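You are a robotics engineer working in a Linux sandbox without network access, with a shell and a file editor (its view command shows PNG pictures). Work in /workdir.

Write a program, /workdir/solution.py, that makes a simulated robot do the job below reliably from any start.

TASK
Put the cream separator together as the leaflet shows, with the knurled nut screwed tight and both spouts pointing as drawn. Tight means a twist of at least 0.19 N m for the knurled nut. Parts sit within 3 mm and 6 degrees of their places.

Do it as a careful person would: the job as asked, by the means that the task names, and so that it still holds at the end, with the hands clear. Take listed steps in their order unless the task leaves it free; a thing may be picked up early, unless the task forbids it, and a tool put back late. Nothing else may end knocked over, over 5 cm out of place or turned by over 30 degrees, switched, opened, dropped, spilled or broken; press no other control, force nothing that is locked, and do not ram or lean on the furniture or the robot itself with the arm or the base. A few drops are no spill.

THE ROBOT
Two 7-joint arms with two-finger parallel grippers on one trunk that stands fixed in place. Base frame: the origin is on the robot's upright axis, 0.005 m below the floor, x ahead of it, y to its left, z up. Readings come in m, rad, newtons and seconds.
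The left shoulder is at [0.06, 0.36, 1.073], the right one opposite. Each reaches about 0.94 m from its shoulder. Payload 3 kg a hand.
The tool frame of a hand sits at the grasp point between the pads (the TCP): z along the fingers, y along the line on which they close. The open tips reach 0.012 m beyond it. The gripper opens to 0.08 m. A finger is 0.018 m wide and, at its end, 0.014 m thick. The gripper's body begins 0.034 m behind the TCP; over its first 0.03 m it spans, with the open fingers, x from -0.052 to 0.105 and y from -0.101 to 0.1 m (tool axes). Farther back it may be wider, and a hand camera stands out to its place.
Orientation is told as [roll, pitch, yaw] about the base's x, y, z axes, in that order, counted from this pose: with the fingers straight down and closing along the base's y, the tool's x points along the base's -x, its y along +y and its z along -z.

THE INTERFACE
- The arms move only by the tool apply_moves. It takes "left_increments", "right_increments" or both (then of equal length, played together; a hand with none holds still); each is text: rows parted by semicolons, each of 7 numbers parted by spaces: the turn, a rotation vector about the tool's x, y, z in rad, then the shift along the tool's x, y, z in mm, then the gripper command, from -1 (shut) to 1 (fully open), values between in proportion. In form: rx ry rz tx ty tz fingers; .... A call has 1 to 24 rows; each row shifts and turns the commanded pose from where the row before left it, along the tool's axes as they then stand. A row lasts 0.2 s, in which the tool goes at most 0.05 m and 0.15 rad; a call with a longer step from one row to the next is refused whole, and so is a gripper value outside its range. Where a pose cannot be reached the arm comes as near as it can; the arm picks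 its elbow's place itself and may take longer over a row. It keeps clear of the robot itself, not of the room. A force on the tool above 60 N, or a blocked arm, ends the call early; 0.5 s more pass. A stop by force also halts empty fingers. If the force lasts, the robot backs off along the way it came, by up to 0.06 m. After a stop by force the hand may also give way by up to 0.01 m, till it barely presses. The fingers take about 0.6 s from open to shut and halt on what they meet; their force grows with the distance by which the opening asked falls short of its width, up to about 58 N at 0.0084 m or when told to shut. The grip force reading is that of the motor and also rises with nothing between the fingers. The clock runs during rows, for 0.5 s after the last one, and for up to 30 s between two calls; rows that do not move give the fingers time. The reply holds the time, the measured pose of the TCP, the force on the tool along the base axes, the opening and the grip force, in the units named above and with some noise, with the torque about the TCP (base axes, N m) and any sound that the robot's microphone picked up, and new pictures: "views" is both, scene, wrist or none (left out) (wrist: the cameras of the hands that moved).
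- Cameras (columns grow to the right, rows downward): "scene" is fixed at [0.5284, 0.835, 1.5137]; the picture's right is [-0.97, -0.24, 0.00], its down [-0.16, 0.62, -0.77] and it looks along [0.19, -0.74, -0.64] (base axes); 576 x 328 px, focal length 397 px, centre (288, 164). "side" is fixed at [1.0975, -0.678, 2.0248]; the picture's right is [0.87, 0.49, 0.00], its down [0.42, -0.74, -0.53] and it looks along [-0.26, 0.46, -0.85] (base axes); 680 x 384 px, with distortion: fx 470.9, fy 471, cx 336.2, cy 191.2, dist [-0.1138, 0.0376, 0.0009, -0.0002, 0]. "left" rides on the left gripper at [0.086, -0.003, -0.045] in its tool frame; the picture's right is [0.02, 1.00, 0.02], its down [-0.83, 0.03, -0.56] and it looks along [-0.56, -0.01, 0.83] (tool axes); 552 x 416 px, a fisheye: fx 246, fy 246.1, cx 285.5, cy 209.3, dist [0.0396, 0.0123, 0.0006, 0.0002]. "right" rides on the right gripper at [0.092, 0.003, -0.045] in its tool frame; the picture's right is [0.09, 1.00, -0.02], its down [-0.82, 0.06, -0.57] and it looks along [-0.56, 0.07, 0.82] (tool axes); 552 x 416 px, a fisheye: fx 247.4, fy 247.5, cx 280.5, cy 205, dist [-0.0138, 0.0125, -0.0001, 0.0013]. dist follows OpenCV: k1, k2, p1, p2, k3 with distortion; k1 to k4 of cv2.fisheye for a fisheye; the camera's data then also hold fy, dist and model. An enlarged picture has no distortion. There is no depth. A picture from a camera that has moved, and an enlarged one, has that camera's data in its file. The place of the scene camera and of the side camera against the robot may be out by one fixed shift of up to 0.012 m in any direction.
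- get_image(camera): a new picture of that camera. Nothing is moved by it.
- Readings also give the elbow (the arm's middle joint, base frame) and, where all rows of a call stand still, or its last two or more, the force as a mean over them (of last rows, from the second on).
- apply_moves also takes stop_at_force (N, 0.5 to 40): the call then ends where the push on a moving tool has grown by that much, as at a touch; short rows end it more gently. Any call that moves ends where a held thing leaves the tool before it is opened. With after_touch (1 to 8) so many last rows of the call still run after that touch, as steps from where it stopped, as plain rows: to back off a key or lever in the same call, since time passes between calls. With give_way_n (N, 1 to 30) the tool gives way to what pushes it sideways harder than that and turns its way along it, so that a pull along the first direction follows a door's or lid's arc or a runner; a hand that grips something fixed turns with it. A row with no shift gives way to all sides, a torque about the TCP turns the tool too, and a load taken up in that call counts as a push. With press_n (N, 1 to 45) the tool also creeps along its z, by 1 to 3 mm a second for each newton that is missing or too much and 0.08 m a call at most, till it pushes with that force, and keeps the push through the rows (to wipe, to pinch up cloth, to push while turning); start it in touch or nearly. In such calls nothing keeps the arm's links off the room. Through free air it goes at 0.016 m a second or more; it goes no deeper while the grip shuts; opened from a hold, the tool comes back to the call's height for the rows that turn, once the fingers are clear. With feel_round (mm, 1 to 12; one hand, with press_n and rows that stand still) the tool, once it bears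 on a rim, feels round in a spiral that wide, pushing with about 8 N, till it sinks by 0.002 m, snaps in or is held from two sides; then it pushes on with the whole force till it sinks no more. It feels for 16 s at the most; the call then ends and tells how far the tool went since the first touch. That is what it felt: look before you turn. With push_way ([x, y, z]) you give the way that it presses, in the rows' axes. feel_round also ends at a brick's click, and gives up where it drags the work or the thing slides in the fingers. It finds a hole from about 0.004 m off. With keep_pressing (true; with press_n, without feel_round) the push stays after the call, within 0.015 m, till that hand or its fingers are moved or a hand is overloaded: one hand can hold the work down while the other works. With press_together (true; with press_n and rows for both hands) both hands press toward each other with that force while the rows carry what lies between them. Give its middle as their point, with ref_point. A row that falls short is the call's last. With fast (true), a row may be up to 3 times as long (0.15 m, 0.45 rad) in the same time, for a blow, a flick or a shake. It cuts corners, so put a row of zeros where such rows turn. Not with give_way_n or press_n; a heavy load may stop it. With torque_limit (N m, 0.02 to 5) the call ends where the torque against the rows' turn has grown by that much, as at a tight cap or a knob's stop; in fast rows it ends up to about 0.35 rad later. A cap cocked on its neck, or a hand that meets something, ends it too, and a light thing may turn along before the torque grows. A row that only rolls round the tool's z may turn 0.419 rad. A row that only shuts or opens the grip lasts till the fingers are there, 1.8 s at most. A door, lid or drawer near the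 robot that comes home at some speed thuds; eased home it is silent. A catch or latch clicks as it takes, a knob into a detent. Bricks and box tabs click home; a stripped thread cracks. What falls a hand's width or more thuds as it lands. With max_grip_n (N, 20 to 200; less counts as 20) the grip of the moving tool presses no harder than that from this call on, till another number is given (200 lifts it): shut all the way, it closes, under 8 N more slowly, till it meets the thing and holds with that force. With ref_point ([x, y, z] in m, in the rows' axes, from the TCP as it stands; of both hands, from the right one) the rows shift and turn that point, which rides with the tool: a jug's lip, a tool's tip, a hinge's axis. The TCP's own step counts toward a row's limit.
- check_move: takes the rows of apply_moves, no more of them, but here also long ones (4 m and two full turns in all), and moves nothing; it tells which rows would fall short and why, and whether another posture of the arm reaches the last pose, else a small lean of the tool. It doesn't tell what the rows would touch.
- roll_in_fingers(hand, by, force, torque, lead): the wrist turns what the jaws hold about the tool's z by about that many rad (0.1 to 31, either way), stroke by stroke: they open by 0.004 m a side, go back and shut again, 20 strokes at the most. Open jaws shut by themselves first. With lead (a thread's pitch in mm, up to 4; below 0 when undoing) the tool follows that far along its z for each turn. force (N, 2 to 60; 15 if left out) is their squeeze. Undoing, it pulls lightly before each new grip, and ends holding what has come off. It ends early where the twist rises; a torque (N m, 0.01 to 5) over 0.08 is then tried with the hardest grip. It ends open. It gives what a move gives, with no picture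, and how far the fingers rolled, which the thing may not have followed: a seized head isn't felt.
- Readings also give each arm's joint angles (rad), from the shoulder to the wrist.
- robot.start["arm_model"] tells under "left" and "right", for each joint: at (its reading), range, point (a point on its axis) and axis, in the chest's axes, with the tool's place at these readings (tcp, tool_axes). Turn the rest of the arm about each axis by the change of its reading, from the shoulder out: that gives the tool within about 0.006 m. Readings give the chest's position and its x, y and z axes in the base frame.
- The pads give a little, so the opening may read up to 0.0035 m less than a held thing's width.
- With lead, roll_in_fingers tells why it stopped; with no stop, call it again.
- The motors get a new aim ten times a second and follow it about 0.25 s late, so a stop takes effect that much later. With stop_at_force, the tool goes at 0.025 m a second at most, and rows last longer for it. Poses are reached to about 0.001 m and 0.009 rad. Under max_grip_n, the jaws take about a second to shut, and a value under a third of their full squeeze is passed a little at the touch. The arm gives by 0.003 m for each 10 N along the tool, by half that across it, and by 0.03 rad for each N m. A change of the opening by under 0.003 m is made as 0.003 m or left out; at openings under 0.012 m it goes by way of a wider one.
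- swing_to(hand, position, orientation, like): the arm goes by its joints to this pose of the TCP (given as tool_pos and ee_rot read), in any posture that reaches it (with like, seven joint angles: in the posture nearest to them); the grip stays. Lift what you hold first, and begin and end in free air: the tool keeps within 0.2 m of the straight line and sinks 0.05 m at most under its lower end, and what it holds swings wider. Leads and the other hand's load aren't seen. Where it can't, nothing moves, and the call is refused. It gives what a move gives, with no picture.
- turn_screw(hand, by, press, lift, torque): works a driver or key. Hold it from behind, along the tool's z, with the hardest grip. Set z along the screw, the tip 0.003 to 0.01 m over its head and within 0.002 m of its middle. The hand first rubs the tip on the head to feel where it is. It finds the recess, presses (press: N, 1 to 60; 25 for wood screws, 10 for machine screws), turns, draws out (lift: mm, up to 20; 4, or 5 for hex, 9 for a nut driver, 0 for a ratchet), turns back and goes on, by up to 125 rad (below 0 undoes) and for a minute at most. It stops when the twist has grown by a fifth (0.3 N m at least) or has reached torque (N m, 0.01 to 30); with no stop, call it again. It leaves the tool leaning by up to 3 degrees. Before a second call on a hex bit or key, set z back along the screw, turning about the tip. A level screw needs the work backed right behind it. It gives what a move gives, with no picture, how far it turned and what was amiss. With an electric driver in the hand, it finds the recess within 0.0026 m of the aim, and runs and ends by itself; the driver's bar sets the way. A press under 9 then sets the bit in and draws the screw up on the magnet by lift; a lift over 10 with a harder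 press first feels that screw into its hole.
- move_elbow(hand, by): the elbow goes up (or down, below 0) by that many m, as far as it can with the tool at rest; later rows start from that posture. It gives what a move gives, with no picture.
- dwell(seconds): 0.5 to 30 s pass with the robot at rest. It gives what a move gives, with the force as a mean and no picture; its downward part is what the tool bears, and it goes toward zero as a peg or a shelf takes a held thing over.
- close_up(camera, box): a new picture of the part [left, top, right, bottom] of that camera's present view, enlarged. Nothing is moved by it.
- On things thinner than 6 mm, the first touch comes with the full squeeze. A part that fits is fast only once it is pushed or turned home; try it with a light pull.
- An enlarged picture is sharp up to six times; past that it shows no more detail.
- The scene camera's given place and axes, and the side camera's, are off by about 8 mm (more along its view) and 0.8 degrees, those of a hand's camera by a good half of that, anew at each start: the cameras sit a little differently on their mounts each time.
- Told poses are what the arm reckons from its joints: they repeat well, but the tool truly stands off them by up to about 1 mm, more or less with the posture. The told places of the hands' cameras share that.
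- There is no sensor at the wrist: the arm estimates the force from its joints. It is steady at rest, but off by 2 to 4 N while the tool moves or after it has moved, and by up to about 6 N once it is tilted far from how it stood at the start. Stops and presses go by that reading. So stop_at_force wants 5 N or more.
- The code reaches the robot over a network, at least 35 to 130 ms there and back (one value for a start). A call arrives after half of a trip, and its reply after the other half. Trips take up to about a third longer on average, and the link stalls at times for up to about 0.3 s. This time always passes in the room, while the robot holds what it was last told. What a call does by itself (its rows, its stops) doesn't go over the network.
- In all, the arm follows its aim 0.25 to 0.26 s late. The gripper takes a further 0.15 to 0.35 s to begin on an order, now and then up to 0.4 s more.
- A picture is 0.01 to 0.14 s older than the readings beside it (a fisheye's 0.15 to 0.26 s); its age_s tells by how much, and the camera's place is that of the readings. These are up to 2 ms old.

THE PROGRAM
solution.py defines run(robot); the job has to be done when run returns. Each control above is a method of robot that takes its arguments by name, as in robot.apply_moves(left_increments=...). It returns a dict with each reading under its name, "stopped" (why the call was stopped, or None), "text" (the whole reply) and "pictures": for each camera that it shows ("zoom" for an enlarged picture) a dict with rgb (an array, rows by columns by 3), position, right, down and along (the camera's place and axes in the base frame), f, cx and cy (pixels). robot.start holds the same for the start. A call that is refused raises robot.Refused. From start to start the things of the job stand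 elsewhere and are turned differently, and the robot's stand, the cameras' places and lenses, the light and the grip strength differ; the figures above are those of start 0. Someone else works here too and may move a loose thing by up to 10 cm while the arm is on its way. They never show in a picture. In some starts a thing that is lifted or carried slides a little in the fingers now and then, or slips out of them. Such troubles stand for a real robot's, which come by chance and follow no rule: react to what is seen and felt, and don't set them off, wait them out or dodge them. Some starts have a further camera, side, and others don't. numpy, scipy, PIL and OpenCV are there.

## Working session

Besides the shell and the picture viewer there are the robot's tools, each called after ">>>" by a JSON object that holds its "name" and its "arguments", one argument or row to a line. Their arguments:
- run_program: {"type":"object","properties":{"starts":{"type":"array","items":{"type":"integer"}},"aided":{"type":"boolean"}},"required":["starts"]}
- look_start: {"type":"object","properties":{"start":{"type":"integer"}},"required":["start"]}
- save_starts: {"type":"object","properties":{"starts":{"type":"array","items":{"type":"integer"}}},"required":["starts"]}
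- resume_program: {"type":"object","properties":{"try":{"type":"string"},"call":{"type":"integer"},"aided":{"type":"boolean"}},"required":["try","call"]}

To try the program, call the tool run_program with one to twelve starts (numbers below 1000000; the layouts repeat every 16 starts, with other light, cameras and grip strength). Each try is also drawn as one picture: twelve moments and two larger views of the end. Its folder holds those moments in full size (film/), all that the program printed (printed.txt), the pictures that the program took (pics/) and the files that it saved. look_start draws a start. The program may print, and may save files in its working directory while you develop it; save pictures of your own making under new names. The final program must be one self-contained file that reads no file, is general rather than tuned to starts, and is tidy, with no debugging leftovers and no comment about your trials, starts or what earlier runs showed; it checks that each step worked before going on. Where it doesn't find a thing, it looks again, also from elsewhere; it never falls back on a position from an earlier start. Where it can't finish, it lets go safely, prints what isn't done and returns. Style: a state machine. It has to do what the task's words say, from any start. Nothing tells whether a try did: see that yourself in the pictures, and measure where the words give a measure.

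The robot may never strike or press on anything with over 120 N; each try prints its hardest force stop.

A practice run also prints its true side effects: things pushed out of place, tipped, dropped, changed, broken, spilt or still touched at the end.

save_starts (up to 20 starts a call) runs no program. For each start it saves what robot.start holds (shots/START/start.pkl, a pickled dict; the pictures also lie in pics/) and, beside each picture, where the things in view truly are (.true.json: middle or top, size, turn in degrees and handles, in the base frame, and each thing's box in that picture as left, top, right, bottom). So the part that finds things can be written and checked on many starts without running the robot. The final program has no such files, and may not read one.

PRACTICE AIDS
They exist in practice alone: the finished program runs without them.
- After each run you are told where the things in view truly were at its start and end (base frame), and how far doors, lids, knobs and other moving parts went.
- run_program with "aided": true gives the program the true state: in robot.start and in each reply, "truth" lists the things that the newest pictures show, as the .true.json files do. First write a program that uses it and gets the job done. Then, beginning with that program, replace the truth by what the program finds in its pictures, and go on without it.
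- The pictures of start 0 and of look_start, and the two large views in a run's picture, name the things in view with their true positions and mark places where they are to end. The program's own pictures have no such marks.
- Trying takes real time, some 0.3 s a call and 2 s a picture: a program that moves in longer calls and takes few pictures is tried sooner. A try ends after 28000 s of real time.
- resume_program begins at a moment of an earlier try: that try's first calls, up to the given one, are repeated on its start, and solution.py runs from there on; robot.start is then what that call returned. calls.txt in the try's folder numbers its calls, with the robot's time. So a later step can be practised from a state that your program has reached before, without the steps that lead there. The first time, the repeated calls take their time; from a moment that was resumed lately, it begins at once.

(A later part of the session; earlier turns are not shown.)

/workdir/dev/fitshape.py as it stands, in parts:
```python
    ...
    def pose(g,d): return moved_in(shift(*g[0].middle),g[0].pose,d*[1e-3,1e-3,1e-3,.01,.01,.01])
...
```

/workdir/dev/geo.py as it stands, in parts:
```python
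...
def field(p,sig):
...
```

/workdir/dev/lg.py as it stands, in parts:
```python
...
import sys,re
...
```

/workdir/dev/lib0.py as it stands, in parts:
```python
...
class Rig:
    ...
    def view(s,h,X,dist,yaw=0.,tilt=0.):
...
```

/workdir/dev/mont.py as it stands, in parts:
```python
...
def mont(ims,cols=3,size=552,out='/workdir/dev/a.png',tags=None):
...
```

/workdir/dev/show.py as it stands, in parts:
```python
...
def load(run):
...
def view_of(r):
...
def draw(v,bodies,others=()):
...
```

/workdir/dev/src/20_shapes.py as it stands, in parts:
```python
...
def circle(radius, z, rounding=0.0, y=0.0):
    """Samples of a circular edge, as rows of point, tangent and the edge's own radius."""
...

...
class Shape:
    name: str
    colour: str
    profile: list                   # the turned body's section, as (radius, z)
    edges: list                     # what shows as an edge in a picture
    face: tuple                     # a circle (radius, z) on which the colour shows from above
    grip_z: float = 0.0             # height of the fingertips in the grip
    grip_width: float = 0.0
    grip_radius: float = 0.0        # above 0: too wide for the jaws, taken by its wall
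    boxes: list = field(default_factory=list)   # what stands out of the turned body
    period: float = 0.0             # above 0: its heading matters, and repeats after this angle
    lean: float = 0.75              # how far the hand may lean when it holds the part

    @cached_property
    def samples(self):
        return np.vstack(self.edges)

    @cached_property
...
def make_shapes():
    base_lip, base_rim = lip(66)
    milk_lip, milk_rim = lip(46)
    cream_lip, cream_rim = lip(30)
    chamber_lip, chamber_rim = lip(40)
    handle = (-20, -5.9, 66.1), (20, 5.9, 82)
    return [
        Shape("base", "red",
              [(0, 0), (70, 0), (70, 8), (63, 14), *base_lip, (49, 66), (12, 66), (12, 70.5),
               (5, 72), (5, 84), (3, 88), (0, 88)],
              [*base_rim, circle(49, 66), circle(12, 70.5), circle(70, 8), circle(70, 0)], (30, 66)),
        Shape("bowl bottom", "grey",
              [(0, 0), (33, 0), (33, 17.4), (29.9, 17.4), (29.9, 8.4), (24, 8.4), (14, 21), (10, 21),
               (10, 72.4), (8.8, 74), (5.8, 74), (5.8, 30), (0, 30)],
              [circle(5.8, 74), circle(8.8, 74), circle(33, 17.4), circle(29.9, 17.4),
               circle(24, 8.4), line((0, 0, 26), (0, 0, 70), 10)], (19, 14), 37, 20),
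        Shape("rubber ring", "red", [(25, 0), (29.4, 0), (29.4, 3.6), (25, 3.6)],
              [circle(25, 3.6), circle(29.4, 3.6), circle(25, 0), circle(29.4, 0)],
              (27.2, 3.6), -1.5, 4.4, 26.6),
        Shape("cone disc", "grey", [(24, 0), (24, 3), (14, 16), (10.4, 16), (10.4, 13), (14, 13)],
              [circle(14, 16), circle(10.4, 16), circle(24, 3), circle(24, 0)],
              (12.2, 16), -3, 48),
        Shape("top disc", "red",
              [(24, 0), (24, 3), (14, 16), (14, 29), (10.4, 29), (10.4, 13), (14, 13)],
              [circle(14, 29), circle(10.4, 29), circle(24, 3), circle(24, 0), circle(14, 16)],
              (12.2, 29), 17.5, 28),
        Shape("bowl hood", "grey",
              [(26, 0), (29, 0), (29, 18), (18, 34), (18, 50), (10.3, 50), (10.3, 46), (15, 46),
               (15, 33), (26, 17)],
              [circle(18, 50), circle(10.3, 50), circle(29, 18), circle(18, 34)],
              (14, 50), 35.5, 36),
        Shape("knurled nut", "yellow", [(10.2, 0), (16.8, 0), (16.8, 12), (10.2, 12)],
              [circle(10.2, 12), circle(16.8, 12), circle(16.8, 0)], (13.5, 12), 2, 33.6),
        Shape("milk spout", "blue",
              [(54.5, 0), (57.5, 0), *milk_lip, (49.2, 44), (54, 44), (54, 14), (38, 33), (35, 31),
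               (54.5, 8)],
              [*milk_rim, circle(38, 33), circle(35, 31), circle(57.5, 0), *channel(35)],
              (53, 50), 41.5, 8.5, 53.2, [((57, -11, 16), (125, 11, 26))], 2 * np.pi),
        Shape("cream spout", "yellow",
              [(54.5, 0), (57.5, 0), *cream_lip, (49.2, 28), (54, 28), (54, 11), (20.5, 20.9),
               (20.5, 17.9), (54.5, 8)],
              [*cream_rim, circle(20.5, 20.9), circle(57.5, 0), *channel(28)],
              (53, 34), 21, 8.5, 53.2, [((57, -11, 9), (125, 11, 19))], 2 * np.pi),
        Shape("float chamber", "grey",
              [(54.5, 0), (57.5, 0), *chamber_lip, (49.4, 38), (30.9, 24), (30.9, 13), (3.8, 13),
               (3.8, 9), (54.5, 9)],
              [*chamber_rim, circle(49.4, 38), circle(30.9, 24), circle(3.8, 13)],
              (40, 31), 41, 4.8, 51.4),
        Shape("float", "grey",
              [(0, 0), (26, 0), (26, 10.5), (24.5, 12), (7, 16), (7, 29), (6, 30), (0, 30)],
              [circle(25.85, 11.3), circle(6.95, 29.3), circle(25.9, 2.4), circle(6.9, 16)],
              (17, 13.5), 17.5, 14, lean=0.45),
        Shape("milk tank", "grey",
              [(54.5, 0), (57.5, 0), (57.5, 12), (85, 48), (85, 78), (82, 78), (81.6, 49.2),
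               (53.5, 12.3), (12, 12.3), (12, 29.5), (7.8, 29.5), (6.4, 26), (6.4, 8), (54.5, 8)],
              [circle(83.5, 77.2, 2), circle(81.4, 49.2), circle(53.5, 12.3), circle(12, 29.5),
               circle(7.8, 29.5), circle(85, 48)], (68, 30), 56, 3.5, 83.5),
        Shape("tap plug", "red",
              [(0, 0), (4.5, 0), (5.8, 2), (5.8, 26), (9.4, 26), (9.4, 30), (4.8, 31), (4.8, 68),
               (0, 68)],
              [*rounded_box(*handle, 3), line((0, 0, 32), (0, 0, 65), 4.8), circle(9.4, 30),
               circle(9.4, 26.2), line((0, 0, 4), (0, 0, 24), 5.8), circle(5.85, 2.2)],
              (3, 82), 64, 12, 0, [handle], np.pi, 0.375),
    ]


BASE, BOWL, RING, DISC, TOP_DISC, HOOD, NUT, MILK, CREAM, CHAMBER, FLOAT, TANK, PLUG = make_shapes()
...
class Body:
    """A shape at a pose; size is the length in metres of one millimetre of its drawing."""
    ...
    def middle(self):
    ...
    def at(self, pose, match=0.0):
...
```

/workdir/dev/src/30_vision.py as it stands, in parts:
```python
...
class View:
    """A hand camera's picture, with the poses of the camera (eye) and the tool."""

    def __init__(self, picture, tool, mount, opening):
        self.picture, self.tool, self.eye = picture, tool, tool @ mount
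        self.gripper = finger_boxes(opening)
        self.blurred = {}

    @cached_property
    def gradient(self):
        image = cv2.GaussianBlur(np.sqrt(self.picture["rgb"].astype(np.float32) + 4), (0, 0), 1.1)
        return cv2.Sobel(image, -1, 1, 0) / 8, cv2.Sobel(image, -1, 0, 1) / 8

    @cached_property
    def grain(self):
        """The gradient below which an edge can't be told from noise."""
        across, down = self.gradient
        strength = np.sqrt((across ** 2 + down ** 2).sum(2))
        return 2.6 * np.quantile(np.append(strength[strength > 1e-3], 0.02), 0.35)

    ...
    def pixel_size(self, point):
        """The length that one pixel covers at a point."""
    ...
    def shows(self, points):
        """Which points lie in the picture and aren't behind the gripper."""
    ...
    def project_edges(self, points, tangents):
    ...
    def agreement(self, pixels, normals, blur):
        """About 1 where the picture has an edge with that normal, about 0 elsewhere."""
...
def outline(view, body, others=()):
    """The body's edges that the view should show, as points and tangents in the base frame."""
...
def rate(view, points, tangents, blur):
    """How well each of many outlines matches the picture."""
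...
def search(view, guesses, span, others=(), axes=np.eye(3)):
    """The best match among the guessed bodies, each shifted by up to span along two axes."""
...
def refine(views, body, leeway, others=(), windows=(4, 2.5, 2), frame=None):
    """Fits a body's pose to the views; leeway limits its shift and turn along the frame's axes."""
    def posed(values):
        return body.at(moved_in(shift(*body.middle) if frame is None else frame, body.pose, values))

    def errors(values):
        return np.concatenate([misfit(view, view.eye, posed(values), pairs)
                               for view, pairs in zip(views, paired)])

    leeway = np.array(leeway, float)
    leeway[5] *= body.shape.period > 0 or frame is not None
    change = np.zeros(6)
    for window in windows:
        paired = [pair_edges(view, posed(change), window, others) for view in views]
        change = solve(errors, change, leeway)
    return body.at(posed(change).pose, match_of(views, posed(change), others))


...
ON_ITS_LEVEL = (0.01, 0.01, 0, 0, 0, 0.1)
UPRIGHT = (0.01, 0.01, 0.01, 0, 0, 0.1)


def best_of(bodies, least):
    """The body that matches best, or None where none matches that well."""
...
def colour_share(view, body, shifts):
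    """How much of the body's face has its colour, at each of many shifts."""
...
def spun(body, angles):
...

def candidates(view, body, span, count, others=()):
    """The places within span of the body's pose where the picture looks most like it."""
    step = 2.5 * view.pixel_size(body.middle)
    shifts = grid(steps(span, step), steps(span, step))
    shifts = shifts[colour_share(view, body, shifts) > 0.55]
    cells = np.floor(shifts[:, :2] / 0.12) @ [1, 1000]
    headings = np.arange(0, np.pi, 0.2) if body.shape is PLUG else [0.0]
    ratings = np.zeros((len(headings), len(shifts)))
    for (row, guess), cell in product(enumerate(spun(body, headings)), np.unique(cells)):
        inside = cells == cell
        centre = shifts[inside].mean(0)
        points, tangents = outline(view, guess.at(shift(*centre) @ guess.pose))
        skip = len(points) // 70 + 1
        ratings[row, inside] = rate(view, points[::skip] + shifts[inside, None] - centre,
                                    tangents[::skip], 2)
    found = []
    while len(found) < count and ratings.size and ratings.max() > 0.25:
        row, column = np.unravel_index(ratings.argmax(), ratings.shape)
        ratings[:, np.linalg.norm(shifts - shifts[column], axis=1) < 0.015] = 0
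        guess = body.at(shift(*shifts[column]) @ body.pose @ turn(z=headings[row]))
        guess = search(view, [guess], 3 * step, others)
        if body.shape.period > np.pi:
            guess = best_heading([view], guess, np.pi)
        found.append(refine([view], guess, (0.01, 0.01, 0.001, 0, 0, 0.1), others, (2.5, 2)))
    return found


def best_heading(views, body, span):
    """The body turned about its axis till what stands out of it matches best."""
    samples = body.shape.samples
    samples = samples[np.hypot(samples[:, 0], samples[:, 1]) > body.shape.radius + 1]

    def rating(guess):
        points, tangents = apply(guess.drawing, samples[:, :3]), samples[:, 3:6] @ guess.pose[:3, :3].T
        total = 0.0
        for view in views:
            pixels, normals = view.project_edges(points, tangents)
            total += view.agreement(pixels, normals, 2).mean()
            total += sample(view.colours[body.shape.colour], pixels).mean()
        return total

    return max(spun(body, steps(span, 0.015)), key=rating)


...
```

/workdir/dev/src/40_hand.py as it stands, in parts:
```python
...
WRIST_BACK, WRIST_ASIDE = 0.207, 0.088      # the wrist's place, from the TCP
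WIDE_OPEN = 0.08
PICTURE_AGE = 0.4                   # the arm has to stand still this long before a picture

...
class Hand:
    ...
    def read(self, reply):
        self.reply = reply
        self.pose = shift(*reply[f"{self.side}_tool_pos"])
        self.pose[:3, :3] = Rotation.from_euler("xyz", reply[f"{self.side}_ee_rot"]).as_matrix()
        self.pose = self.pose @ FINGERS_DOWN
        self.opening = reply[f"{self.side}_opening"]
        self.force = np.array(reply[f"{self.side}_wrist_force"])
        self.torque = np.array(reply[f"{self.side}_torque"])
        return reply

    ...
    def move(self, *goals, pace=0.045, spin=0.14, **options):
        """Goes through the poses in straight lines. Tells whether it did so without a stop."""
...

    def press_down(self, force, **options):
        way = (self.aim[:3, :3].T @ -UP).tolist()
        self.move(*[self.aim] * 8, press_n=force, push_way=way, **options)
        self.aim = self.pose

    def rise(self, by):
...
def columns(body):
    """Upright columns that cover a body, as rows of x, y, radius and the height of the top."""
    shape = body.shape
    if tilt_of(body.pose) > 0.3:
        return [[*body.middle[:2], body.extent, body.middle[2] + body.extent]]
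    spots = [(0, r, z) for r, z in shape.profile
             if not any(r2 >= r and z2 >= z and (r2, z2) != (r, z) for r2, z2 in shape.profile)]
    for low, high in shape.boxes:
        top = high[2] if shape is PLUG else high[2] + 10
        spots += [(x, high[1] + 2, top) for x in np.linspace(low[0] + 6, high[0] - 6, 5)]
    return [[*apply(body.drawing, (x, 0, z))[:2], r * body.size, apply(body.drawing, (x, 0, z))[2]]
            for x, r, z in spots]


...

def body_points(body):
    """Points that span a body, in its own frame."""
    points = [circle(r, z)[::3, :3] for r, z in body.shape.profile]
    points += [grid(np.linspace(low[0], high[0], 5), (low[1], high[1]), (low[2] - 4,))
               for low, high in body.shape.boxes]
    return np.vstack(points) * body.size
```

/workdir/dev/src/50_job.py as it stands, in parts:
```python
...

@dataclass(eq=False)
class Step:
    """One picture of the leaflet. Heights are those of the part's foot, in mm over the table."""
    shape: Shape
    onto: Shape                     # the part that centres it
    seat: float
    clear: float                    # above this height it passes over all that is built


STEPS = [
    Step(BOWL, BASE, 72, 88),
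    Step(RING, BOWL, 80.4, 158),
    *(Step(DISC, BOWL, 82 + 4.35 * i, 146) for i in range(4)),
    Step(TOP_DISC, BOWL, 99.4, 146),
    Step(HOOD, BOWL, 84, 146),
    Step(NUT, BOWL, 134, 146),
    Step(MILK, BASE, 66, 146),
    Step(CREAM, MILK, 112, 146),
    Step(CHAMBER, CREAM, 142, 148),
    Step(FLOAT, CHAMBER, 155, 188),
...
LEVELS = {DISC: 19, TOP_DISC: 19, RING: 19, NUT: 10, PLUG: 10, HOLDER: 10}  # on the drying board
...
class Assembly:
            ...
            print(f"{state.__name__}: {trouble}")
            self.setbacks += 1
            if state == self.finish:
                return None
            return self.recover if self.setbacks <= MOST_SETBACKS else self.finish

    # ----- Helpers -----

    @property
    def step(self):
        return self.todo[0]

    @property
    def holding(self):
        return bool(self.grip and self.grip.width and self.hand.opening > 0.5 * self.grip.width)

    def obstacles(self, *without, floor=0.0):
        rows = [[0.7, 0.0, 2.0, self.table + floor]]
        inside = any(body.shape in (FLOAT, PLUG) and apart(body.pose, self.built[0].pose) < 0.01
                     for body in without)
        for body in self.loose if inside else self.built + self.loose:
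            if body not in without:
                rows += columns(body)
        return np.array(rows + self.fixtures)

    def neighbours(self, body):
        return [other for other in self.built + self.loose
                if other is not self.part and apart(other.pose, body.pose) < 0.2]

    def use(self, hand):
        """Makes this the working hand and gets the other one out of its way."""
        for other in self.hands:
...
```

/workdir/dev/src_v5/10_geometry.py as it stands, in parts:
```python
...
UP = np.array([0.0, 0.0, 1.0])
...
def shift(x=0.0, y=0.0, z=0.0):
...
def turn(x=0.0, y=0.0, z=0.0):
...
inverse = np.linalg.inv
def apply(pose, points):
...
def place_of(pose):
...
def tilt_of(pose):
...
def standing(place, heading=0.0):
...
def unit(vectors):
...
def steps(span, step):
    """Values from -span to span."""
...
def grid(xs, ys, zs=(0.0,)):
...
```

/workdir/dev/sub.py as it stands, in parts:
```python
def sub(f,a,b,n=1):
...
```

View /workdir/dev/a.png

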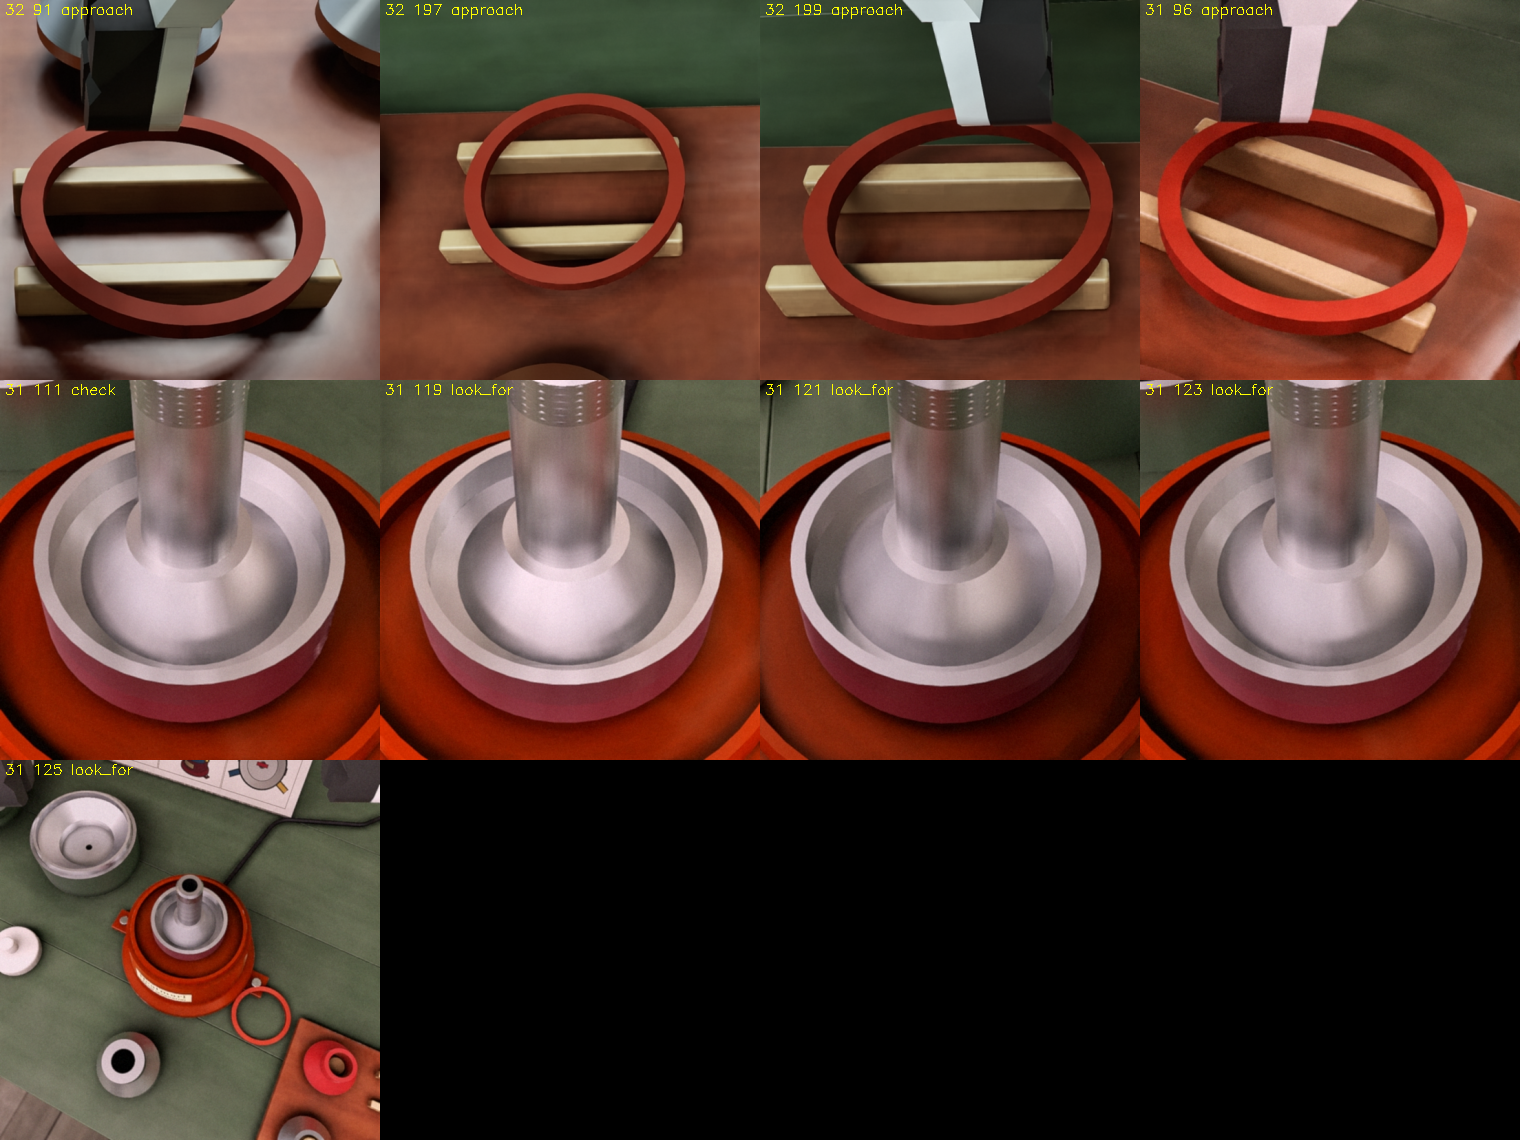

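```bash
cd /workdir/dev && python3 lg.py 047_start31 "@125" 14 | cut -c1-150; python3 lg.py 047_start30 "survey" 22 | cut -c1-110 | tail -9; python3 - <<'E'
from show import *
ims=[];tags=[]
for run,ns in (('047_start31',range(126,131)),('047_start32',range(96,101)),('047_start38',range(116,121)),('047_start30',range(55,66))):
    k=0
    for r in load(run):
        if r['n'] in ns and 'file' in r and k<2:
            if run=='047_start30' and (r['side']!='right' or r['tool'][0,3]>0.66): continue
            v=view_of(r); bs=[]
            t=[t for t in r['truth'] if t['name']=='rubber ring']
            if t:
                b=Body(RING,standing(np.array(t[0]['centre'])-UP*0.0018),r['size']); b=refine([v],search(v,[b],0.003),UPRIGHT); print(run,r['n'],'match %.2f'%b.match,colour_share(v,b,np.zeros((1,3))), v.grain)
            ims.append(draw(v,bs)); tags.append('%s %d %s'%(run[-2:],r['n'],r['state'])); k+=1
mont(ims[:8],4,380,tags=tags)
E
```

```text
@125 t242 r313 choose rubber ring right
 grip right yaw -68 lean 0.00 reach 0.118 room 0.005
@125 t242 r314 approach rubber ring right
 fit#127 1 rubber ring [687.4 -46.1 747.3] h0.0 t0.0 m0.47 T [ 0.6 -0.9 -0.1] yaw None tilt None z 0.754
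 fit#129 1 rubber ring [687.4 -45.6 747.1] h0.0 t0.0 m0.35 T [ 0.6 -1.4 0. ] yaw None tilt None z 0.754
PRINT approach: the rubber ring is no longer where it was
@129 t249 r322 recover rubber ring right
 #131 rise [662.1 -57.4 862.3] F [-0.1, 0.2, -0.4] Tz -0.1 o 0.0166 0.0 
@131 t255 r325 look_for rubber ring right
 rubber ring [685.8 -49.4 756.3] h0.0 t0.0 m0.81 T [ 2.2 2.4 -9.1] yaw None tilt None z 0.754
@133 t259 r330 choose rubber ring right
 grip right yaw 105 lean 0.00 reach 0.122 room 0.010
@133 t259 r331 approach rubber ring right
 fit#135 1 rubber ring [689.6 -52.9 756.1] h0.0 t0.0 m0.37 T [-1.6 5.9 -8.9] yaw None tilt None z 0.754
 float [600. 2.6 735.6] h0.0 t0.0 m0.69 T [ 3. -0.6 -0.6] yaw -121.0 tilt 0 z [0.735, 0.765]
 tap plug [ 599.3 -529.5 745.6] h20.0 t0.0 m0.50 T [-0.3 0.5 -0.7] yaw -161.0 tilt 0 z [0.745, 0.827]
@68 t137 r172 map_board bowl bottom right
@68 t137 r172 choose bowl bottom right
 grip right yaw 135 lean 0.00 reach 0.226 room 0.018
@68 t137 r175 approach bowl bottom right
 fit#70 1 bowl bottom [ 584. -136.3 735.5] h0.0 t0.0 m0.77 T [ 0. 0.3 -0.6] yaw -142.0 tilt 0 z [0.735, 0.809]
 fit#72 2 bowl bottom [ 583.9 -136.3 735.6] h0.0 t0.0 m0.72 T [ 0.1 0.3 -0.7] yaw -142.0 tilt 0 z [0.735, 0.80
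@72 t144 r183 take bowl bottom right
047_start31 127 match 0.45 [1.] 0.1730577439069748
047_start31 129 match 0.36 [0.8888889] 0.19112491160631181
047_start32 99 match 0.66 [1.] 0.1521126963198185
047_start38 118 match 0.66 [1.] 0.19062909781932832
047_start38 120 match 0.45 [1.] 0.13139965161681175
047_start30 56 match 0.68 [0.6666667] 0.17421839565038683
047_start30 62 match 0.69 [1.] 0.14993275012820959
```

View /workdir/dev/a.png

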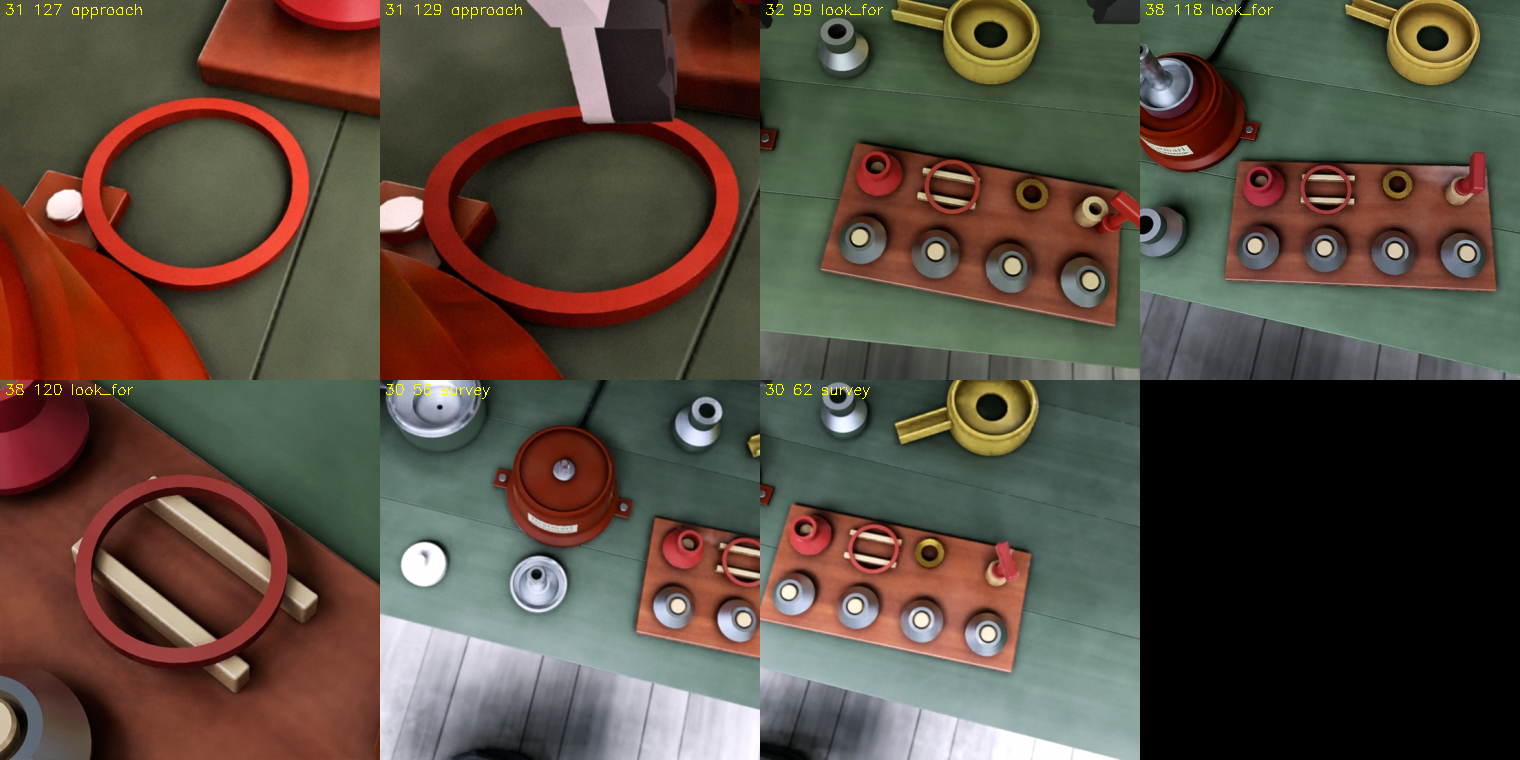

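```bash
cd /workdir/dev && cat > t12.py <<'E'
from show import *
import dataclasses
for d in sorted(glob.glob('/workdir/runs/047_*')):
    out=[]
    for r in load(os.path.basename(d)):
        t=[t for t in r['truth'] if t['name']=='rubber ring']
        if not t or 'file' not in r: continue
        if not ((r['state']=='approach' and r['part'][0]=='rubber ring') or r['state'] in('survey','look_for')): continue
        v=view_of(r); b=Body(RING,standing(np.array(t[0]['centre'])-UP*0.0018),r['size'])
        px=v.pixel_size(b.middle)
        if px>0.0004 or not v.shows(b.middle[None])[0] or len(out)>2: continue
        res=[]
        for k in (0.98,0.99,1,1.01,1.02):
            c=Body(RING,b.pose,b.size*k); c=refine([v],search(v,[c],0.003),(0.01,0.01,0.0003,0,0,0)); res.append(c.match)
        c=refine([v],search(v,[b],0.003),UPRIGHT); e=refine([v],c,(.01,.01,.01,.1,.1,0))
        sc=lambda bl: v.agreement(*v.project_edges(*outline(v,c)),bl).mean()
        out.append('px%.2f %s free%.2f t%.0f b2 %.2f b3 %.2f'%(px*1e3,(np.array(res)*100).astype(int),e.match,np.degrees(tilt_of(e.pose)),sc(2),sc(3)))
    print(d[-2:],'%.2f'%(r['size']*1e3),' | '.join(out))
E
python3 t12.py
```

```text
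27 1.06 px0.20 [40 65 73 67 38] free0.74 t0 b2 0.90 b3 0.94 | px0.14 [36 45 56 55 40] free0.62 t1 b2 0.79 b3 0.89
28 0.95 px0.18 [38 58 78 69 35] free0.78 t0 b2 0.90 b3 0.93 | px0.18 [39 69 80 78 40] free0.81 t0 b2 0.92 b3 0.95 | px0.13 [37 70 72 71 38] free0.74 t0 b2 0.89 b3 0.93
29 1.01 px0.18 [39 42 72 72 40] free0.76 t0 b2 0.90 b3 0.94 | px0.18 [39 40 72 73 51] free0.76 t0 b2 0.90 b3 0.94 | px0.14 [32 32 49 51 49] free0.57 t1 b2 0.79 b3 0.89
30 1.00 px0.24 [38 44 70 74 46] free0.78 t1 b2 0.89 b3 0.92
31 1.03 px0.19 [38 42 74 75 60] free0.76 t0 b2 0.90 b3 0.94 | px0.14 [38 41 57 58 40] free0.59 t0 b2 0.84 b3 0.92 | px0.19 [43 44 44 47 49] free0.55 t2 b2 0.64 b3 0.76
32 1.00 px0.18 [37 71 79 77 39] free0.81 t0 b2 0.91 b3 0.94 | px0.14 [33 70 72 71 44] free0.74 t0 b2 0.89 b3 0.94 | px0.18 [48 45 41 47 44] free0.79 t3 b2 0.64 b3 0.79
33 1.05 px0.19 [39 67 74 67 37] free0.74 t0 b2 0.90 b3 0.94 | px0.15 [37 54 58 52 41] free0.64 t1 b2 0.80 b3 0.88
34 1.07 px0.19 [42 76 79 73 36] free0.79 t0 b2 0.93 b3 0.96 | px0.15 [53 66 66 65 35] free0.70 t0 b2 0.85 b3 0.91
35 0.95 px0.18 [39 71 81 65 38] free0.81 t0 b2 0.92 b3 0.95 | px0.19 [41 75 77 72 40] free0.79 t0 b2 0.91 b3 0.95 | px0.14 [60 71 71 70 36] free0.72 t0 b2 0.88 b3 0.93
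36 0.95 px0.18 [36 78 82 75 40] free0.83 t0 b2 0.93 b3 0.95 | px0.13 [53 72 73 64 33] free0.75 t0 b2 0.90 b3 0.94
37 0.92 px0.18 [37 73 83 82 69] free0.85 t0 b2 0.93 b3 0.95 | px0.13 [36 56 68 69 64] free0.70 t0 b2 0.88 b3 0.93 | px0.30 [1 1 1 1 1] free0.01 t1 b2 0.01 b3 0.01
38 0.92 px0.18 [37 37 79 80 75] free0.82 t0 b2 0.92 b3 0.95 | px0.14 [34 37 67 68 68] free0.70 t0 b2 0.87 b3 0.93 | px0.17 [44 48 38 38 44] free0.50 t2 b2 0.69 b3 0.80
```

```bash
cd /workdir/dev && cat > t13.py <<'E'
from show import *
run=sys.argv[1]; sh=eval(sys.argv[2])
for r in load(run):
    t=[t for t in r['truth'] if t['name']==sh.name]
    if r['state']!=sys.argv[3] or not t or 'file' not in r: continue
    v=view_of(r); C=np.array(t[0]['centre'])
    if v.pixel_size(C)<0.0004: continue
    ray=v.eye[:3,2]; spot=place_of(v.eye)+ray*(r['table']-v.eye[2,3])/ray[2]
    F=candidates(v,Body(sh,standing(spot+UP*LEVELS.get(sh,0)*r['size']),r['size']),0.22,6)
    print(r['n'],[(int(np.linalg.norm(b.middle-C)*1e3),round(float(b.match),2)) for b in F])
E
python3 t13.py 047_start30 RING survey; python3 t13.py 047_start32 RING look_for | head -5
```

```text
47 []
49 []
51 []
53 []
56 [(103, 0.49), (77, 0.46), (70, 0.54), (1, 0.68), (237, 0.19), (106, 0.3)]
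58 [(275, 0.15), (207, 0.16), (231, 0.17)]
60 []
62 [(70, 0.53), (77, 0.52), (100, 0.48), (1, 0.69), (166, 0.53), (103, 0.49)]
99 [(1, 0.66), (80, 0.46), (163, 0.45), (72, 0.43), (107, 0.4), (102, 0.45)]
103 [(1, 0.65), (77, 0.49), (106, 0.49), (73, 0.46), (90, 0.25), (6, 0.39)]
107 [(0, 0.63), (163, 0.46), (99, 0.41), (72, 0.5), (157, 0.29), (173, 0.28)]
111 [(78, 0.59), (91, 0.32), (302, 0.23), (289, 0.19), (303, 0.25), (69, 0.21)]
113 []
```

```bash
cd /workdir/dev && cp -r src src_v6 && python3 - <<'E'
from sub import sub
import re
# ---------------- shapes
sub('20','''@dataclass(eq=False)
class Shape:''','''@dataclass(eq=False)
class Hold:
    """Where the fingers take a part."""
    z: float                        # the fingertips' place along its axis
    width: float
    radius: float = 0.0             # above 0: too wide for the jaws, taken by its wall
    angle: float = 0.0              # from where the hand comes: 0 is from the part's top


def lying(z, width):
    return Hold(z, width, 0.0, np.pi / 2)


def upturned(z, width, radius=0.0):
    return Hold(z, width, radius, np.pi)


@dataclass(eq=False)
class Shape:''')
sub('20','''    grip_z: float = 0.0             # height of the fingertips in the grip
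    grip_width: float = 0.0
    grip_radius: float = 0.0        # above 0: too wide for the jaws, taken by its wall
''','''    holds: list = field(default_factory=list)   # the first is the one that it is put on by
''')
sub('20','''    @cached_property
    def samples(self):
        return np.vstack(self.edges)
''','''    @property
    def hold(self):
        return self.holds[0]

    @cached_property
    def samples(self):
        return np.vstack(self.edges)

    @cached_property
    def hull(self):
        """Points that span it."""
        points = [circle(r, z)[::3, :3] for r, z in self.profile]
        points += [grid(np.linspace(low[0], high[0], 5), (low[1], high[1]), (low[2] - 4, high[2]))
                   for low, high in self.boxes]
        return np.vstack(points)
''')
sub('20','''70), 10)], (19, 14), 37, 20),''','''70), 10)],
              (19, 14), [Hold(37, 20), lying(29, 20), upturned(12, 66)]),''')
sub('20','(27.2, 3.6), -1.5, 4.4, 26.6)','(27.2, 3.6), [Hold(-1.5, 4.4, 26.6)])')
sub('20','(12.2, 16), -3, 48)','(12.2, 16), [Hold(-3, 48), upturned(7, 48)])')
sub('20','(12.2, 29), 17.5, 28)','(12.2, 29), [Hold(17.5, 28), lying(1.5, 48), upturned(7, 48)])')
sub('20','(14, 50), 35.5, 36)','(14, 50), [Hold(35.5, 36), lying(9, 58), upturned(12, 58)])')
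sub('20','circle(16.8, 0)], (13.5, 12), 2, 33.6)','circle(16.8, 0)],\n              (13.5, 12), [Hold(2, 33.6), lying(1, 33.6)])')
sub('20','(53, 50), 41.5, 8.5, 53.2, [','(53, 50), [Hold(41.5, 8.5, 53.2), skirt], [')
sub('20','(53, 34), 21, 8.5, 53.2, [','(53, 34), [Hold(21, 8.5, 53.2), skirt], [')
sub('20','(40, 31), 41, 4.8, 51.4)','(40, 31), [Hold(41, 4.8, 51.4), skirt])')
sub('20','(17, 13.5), 17.5, 14, lean','(17, 13.5), [Hold(17.5, 14), upturned(9, 52)], lean')
sub('20','(68, 30), 56, 3.5, 83.5)','(68, 30), [Hold(56, 3.5, 83.5), skirt])')
sub('20','(3, 82), 64, 12, 0, [handle]','(3, 82), [Hold(64, 12), lying(42, 9.6)], [handle]')
sub('20','''    handle = (-20, -5.9, 66.1), (20, 5.9, 82)
''','''    handle = (-20, -5.9, 66.1), (20, 5.9, 82)
    skirt = upturned(7, 3, 56)
''')
sub('20','''    @property
    def top(self):
        return self.pose[2, 3] + self.shape.height * self.size
''','''    @property
    def hull(self):
        """Points that span it, in its own frame."""
        return self.shape.hull * self.size

    @property
    def top(self):
        return apply(self.pose, self.hull)[:, 2].max()
''')
# ---------------- hand
s=open('src/40_hand.py').read(); s=s[:s.index('def body_points')]; open('src/40_hand.py','w').write(s)
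sub('40','''        return [[*body.middle[:2], body.extent, body.middle[2] + body.extent]]''','''        return [[*body.middle[:2], body.extent, body.top]]''')
sub('40','''    def press_down(self, force, **options):
        way = (self.aim[:3, :3].T @ -UP).tolist()
        self.move(*[self.aim] * 8, press_n=force, push_way=way, **options)
        self.aim = self.pose
''','''    def feel_round(self):
        """Presses down lightly and goes round in a small spiral, till the held part sinks."""
        down = (self.aim[:3, :3].T @ -UP).tolist()
        self.move(*[self.aim] * 8, press_n=10, push_way=down, feel_round=3)
        self.ease()

    def push_down(self, force, most):
        """Pushes in short steps, till the force is reached or the tool has sunk by the most."""
        lowest = self.pose[2, 3] - most
        for _ in range(40):
            moved = self.move(shift(z=-0.002) @ self.aim)
            if not moved or self.force[2] > force or self.pose[2, 3] < lowest:
                break
        self.ease()

    def ease(self):
        """Takes a downward push off without lifting the tool."""
        for _ in range(6):
            if self.force[2] > 4:
                self.move(shift(z=ARM_GIVE * self.force[2]) @ self.aim)
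        self.aim = self.pose
''')
sub('40','''WIDE_OPEN = 0.08
''','''ARM_GIVE = 0.0003                   # for each newton, at the least
WIDE_OPEN = 0.08
''')
sub('40','''        self.torque = np.array(reply[f"{self.side}_torque"])
''','')
# ---------------- vision
s=open('src/30_vision.py').read()
a=s.index('def candidates('); b=s.index('def best_heading(')
s=s[:a]+'''def upright(body):
    """The ways in which a standing body may be turned, as far as they look different."""
    return spun(body, np.arange(0, np.pi, 0.2) if body.shape is PLUG else [0.0])


def tumbled(body, step):
    """The body turned about its middle to lie every way."""
    most = np.pi / 2 if body.shape in (RING, NUT) else np.pi    # these two have like faces
    return [body.at(standing(body.middle, way) @ turn(x=tilt) @ inverse(body.pose) @ shift(
                *place_of(body.pose) - body.middle) @ body.pose)
            for tilt in np.linspace(0, most, round(most / step) + 1)
            for way in np.linspace(0, 2 * np.pi, int(2 * np.pi * np.sin(tilt) / step) + 1, False)]


def candidates(view, guesses, span, count, others=(), leeway=ON_ITS_LEVEL):
    """The places within span of the guessed bodies where the picture looks most like one."""
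    step = 2.5 * view.pixel_size(guesses[0].middle)
    shifts = grid(steps(span, step), steps(span, step))
    cells = np.floor(shifts[:, :2] / 0.12) @ [1, 1000]
    ratings = np.zeros((len(guesses), len(shifts)), np.float32)
    for row, guess in enumerate(guesses):
        coloured = colour_share(view, guess, shifts) > 0.55
        for cell in np.unique(cells[coloured]):
            inside = coloured & (cells == cell)
            centre = shifts[inside].mean(0)
            points, tangents = outline(view, guess.at(shift(*centre) @ guess.pose))
            skip = len(points) // 70 + 1
            ratings[row, inside] = rate(view, points[::skip] + shifts[inside, None] - centre,
                                        tangents[::skip], 2)
    found = []
    while len(found) < count and ratings.max() > 0.25:
        row, column = np.unravel_index(ratings.argmax(), ratings.shape)
        ratings[:, np.linalg.norm(shifts - shifts[column], axis=1) < 0.015] = 0
        guess = guesses[row].at(shift(*shifts[column]) @ guesses[row].pose)
        guess = search(view, [guess], 3 * step, others)
        if guess.shape.period > np.pi:
            guess = best_heading([view], guess, np.pi)
        found.append(refine([view], guess, leeway, others, (2.5, 2)))
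    return found


def locate(views, guesses, others=()):
    """The best fit to two views among the guessed bodies, which may be off in any direction."""
    fits = []
    for first, second in (views, views[::-1]):
        found = [search(first, [guess], 0.025, axes=first.eye[:3, :3]) for guess in guesses]
        for body in sorted(found, key=lambda body: -body.match)[:6]:
            body = refine([first], body, ANY_WAY, others, (8, 5, 3))
            sight = unit(body.middle - place_of(first.eye))
            axes = np.stack([sight, 0.2 * np.cross(sight, second.eye[:3, 2]), sight], 1)
            body = search(second, [body], 0.035, others, axes)
            if body.shape.period > np.pi:
                body = best_heading(views, body, np.pi)
            fits.append(refine(views, body, ANY_WAY, others, (8, 5, 3, 2)))
    return best_of(fits, -1)


'''+s[b:]
s=s.replace('''UPRIGHT = (0.01, 0.01, 0.01, 0, 0, 0.1)
''','''UPRIGHT = (0.01, 0.01, 0.01, 0, 0, 0.1)
ANY_WAY = (0.01, 0.01, 0.01, 0.15, 0.15, 0.15)
''')
s=s.replace('''    return [body.at(standing(body.middle, way) @ turn(x=tilt) @ inverse(body.pose) @ shift(
                *place_of(body.pose) - body.middle) @ body.pose)
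''','''    to_foot = shift(z=-body.shape.height * body.size / 2)
    return [body.at(standing(body.middle, way) @ turn(x=tilt) @ to_foot)
''')
s=s.replace('''    leeway[5] *= body.shape.period > 0 or frame is not None
''','''    leeway[5] *= body.shape.period > 0 or leeway[3] > 0
''')
open('src/30_vision.py','w').write(s)
E
grep -n "candidates(\|body_points\|grip_z\|grip_width\|grip_radius\|\.width\|press_down" src/50_job.py | cut -c1-140
```

```text
94:        return bool(self.grip and self.grip.width and self.hand.opening > 0.5 * self.grip.width)
126:            points = np.vstack([points, apply(self.grip.held, body_points(self.part))])
164:                     for body in candidates(view, Body(BASE, standing(spot), size), 0.3, 1)]
221:                            for body in candidates(view, Body(PLAN, sheet, size), 0.2, 1)], 0.25)
247:                    found += candidates(view, guess, 0.22, wanted.count(shape) + 1, self.built)
290:            found = [body for level in ALL_LEVELS * self.size for body in candidates(
310:        opening = min(WIDE_OPEN, shape.grip_width * part.size + (0.012 if shape is RING else 0.016))
318:            centre = standing(apply(part.drawing, UP * shape.grip_z), yaw)
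319:            if not shape.grip_radius:
326:                wall = centre @ shift(y=side * shape.grip_radius * part.size)
419:        width = part.shape.grip_width * part.size
425:            if short > 0.0015 + max(0, -part.shape.grip_z * part.size):
431:            hand.set_jaw(0, max_grip_n=200 if part.shape.grip_radius else 40)
434:        grip.width = hand.opening
461:        by_wall = part.shape.grip_radius > 0
500:                hand.press_down(10, feel_round=3)
528:            self.hand.press_down(force)
541:        self.release(self.grip.width + 0.0042)
546:        self.grip.width = 0.0
551:        self.release(shape.grip_width * self.size + (0.004 if shape.grip_radius else 0.012))
557:        height = (THREAD_START + NUT.grip_z) * self.size + TIP
564:        hand.jaw = NUT.grip_width * self.size + 0.012
659:        points = np.vstack([hand.hull(grip.opening), apply(grip.held, body_points(part))])
677:        if not self.holding and self.grip and self.grip.width:
678:            self.part.pose, self.grip.width = hand.pose @ self.grip.held, 0.0
```

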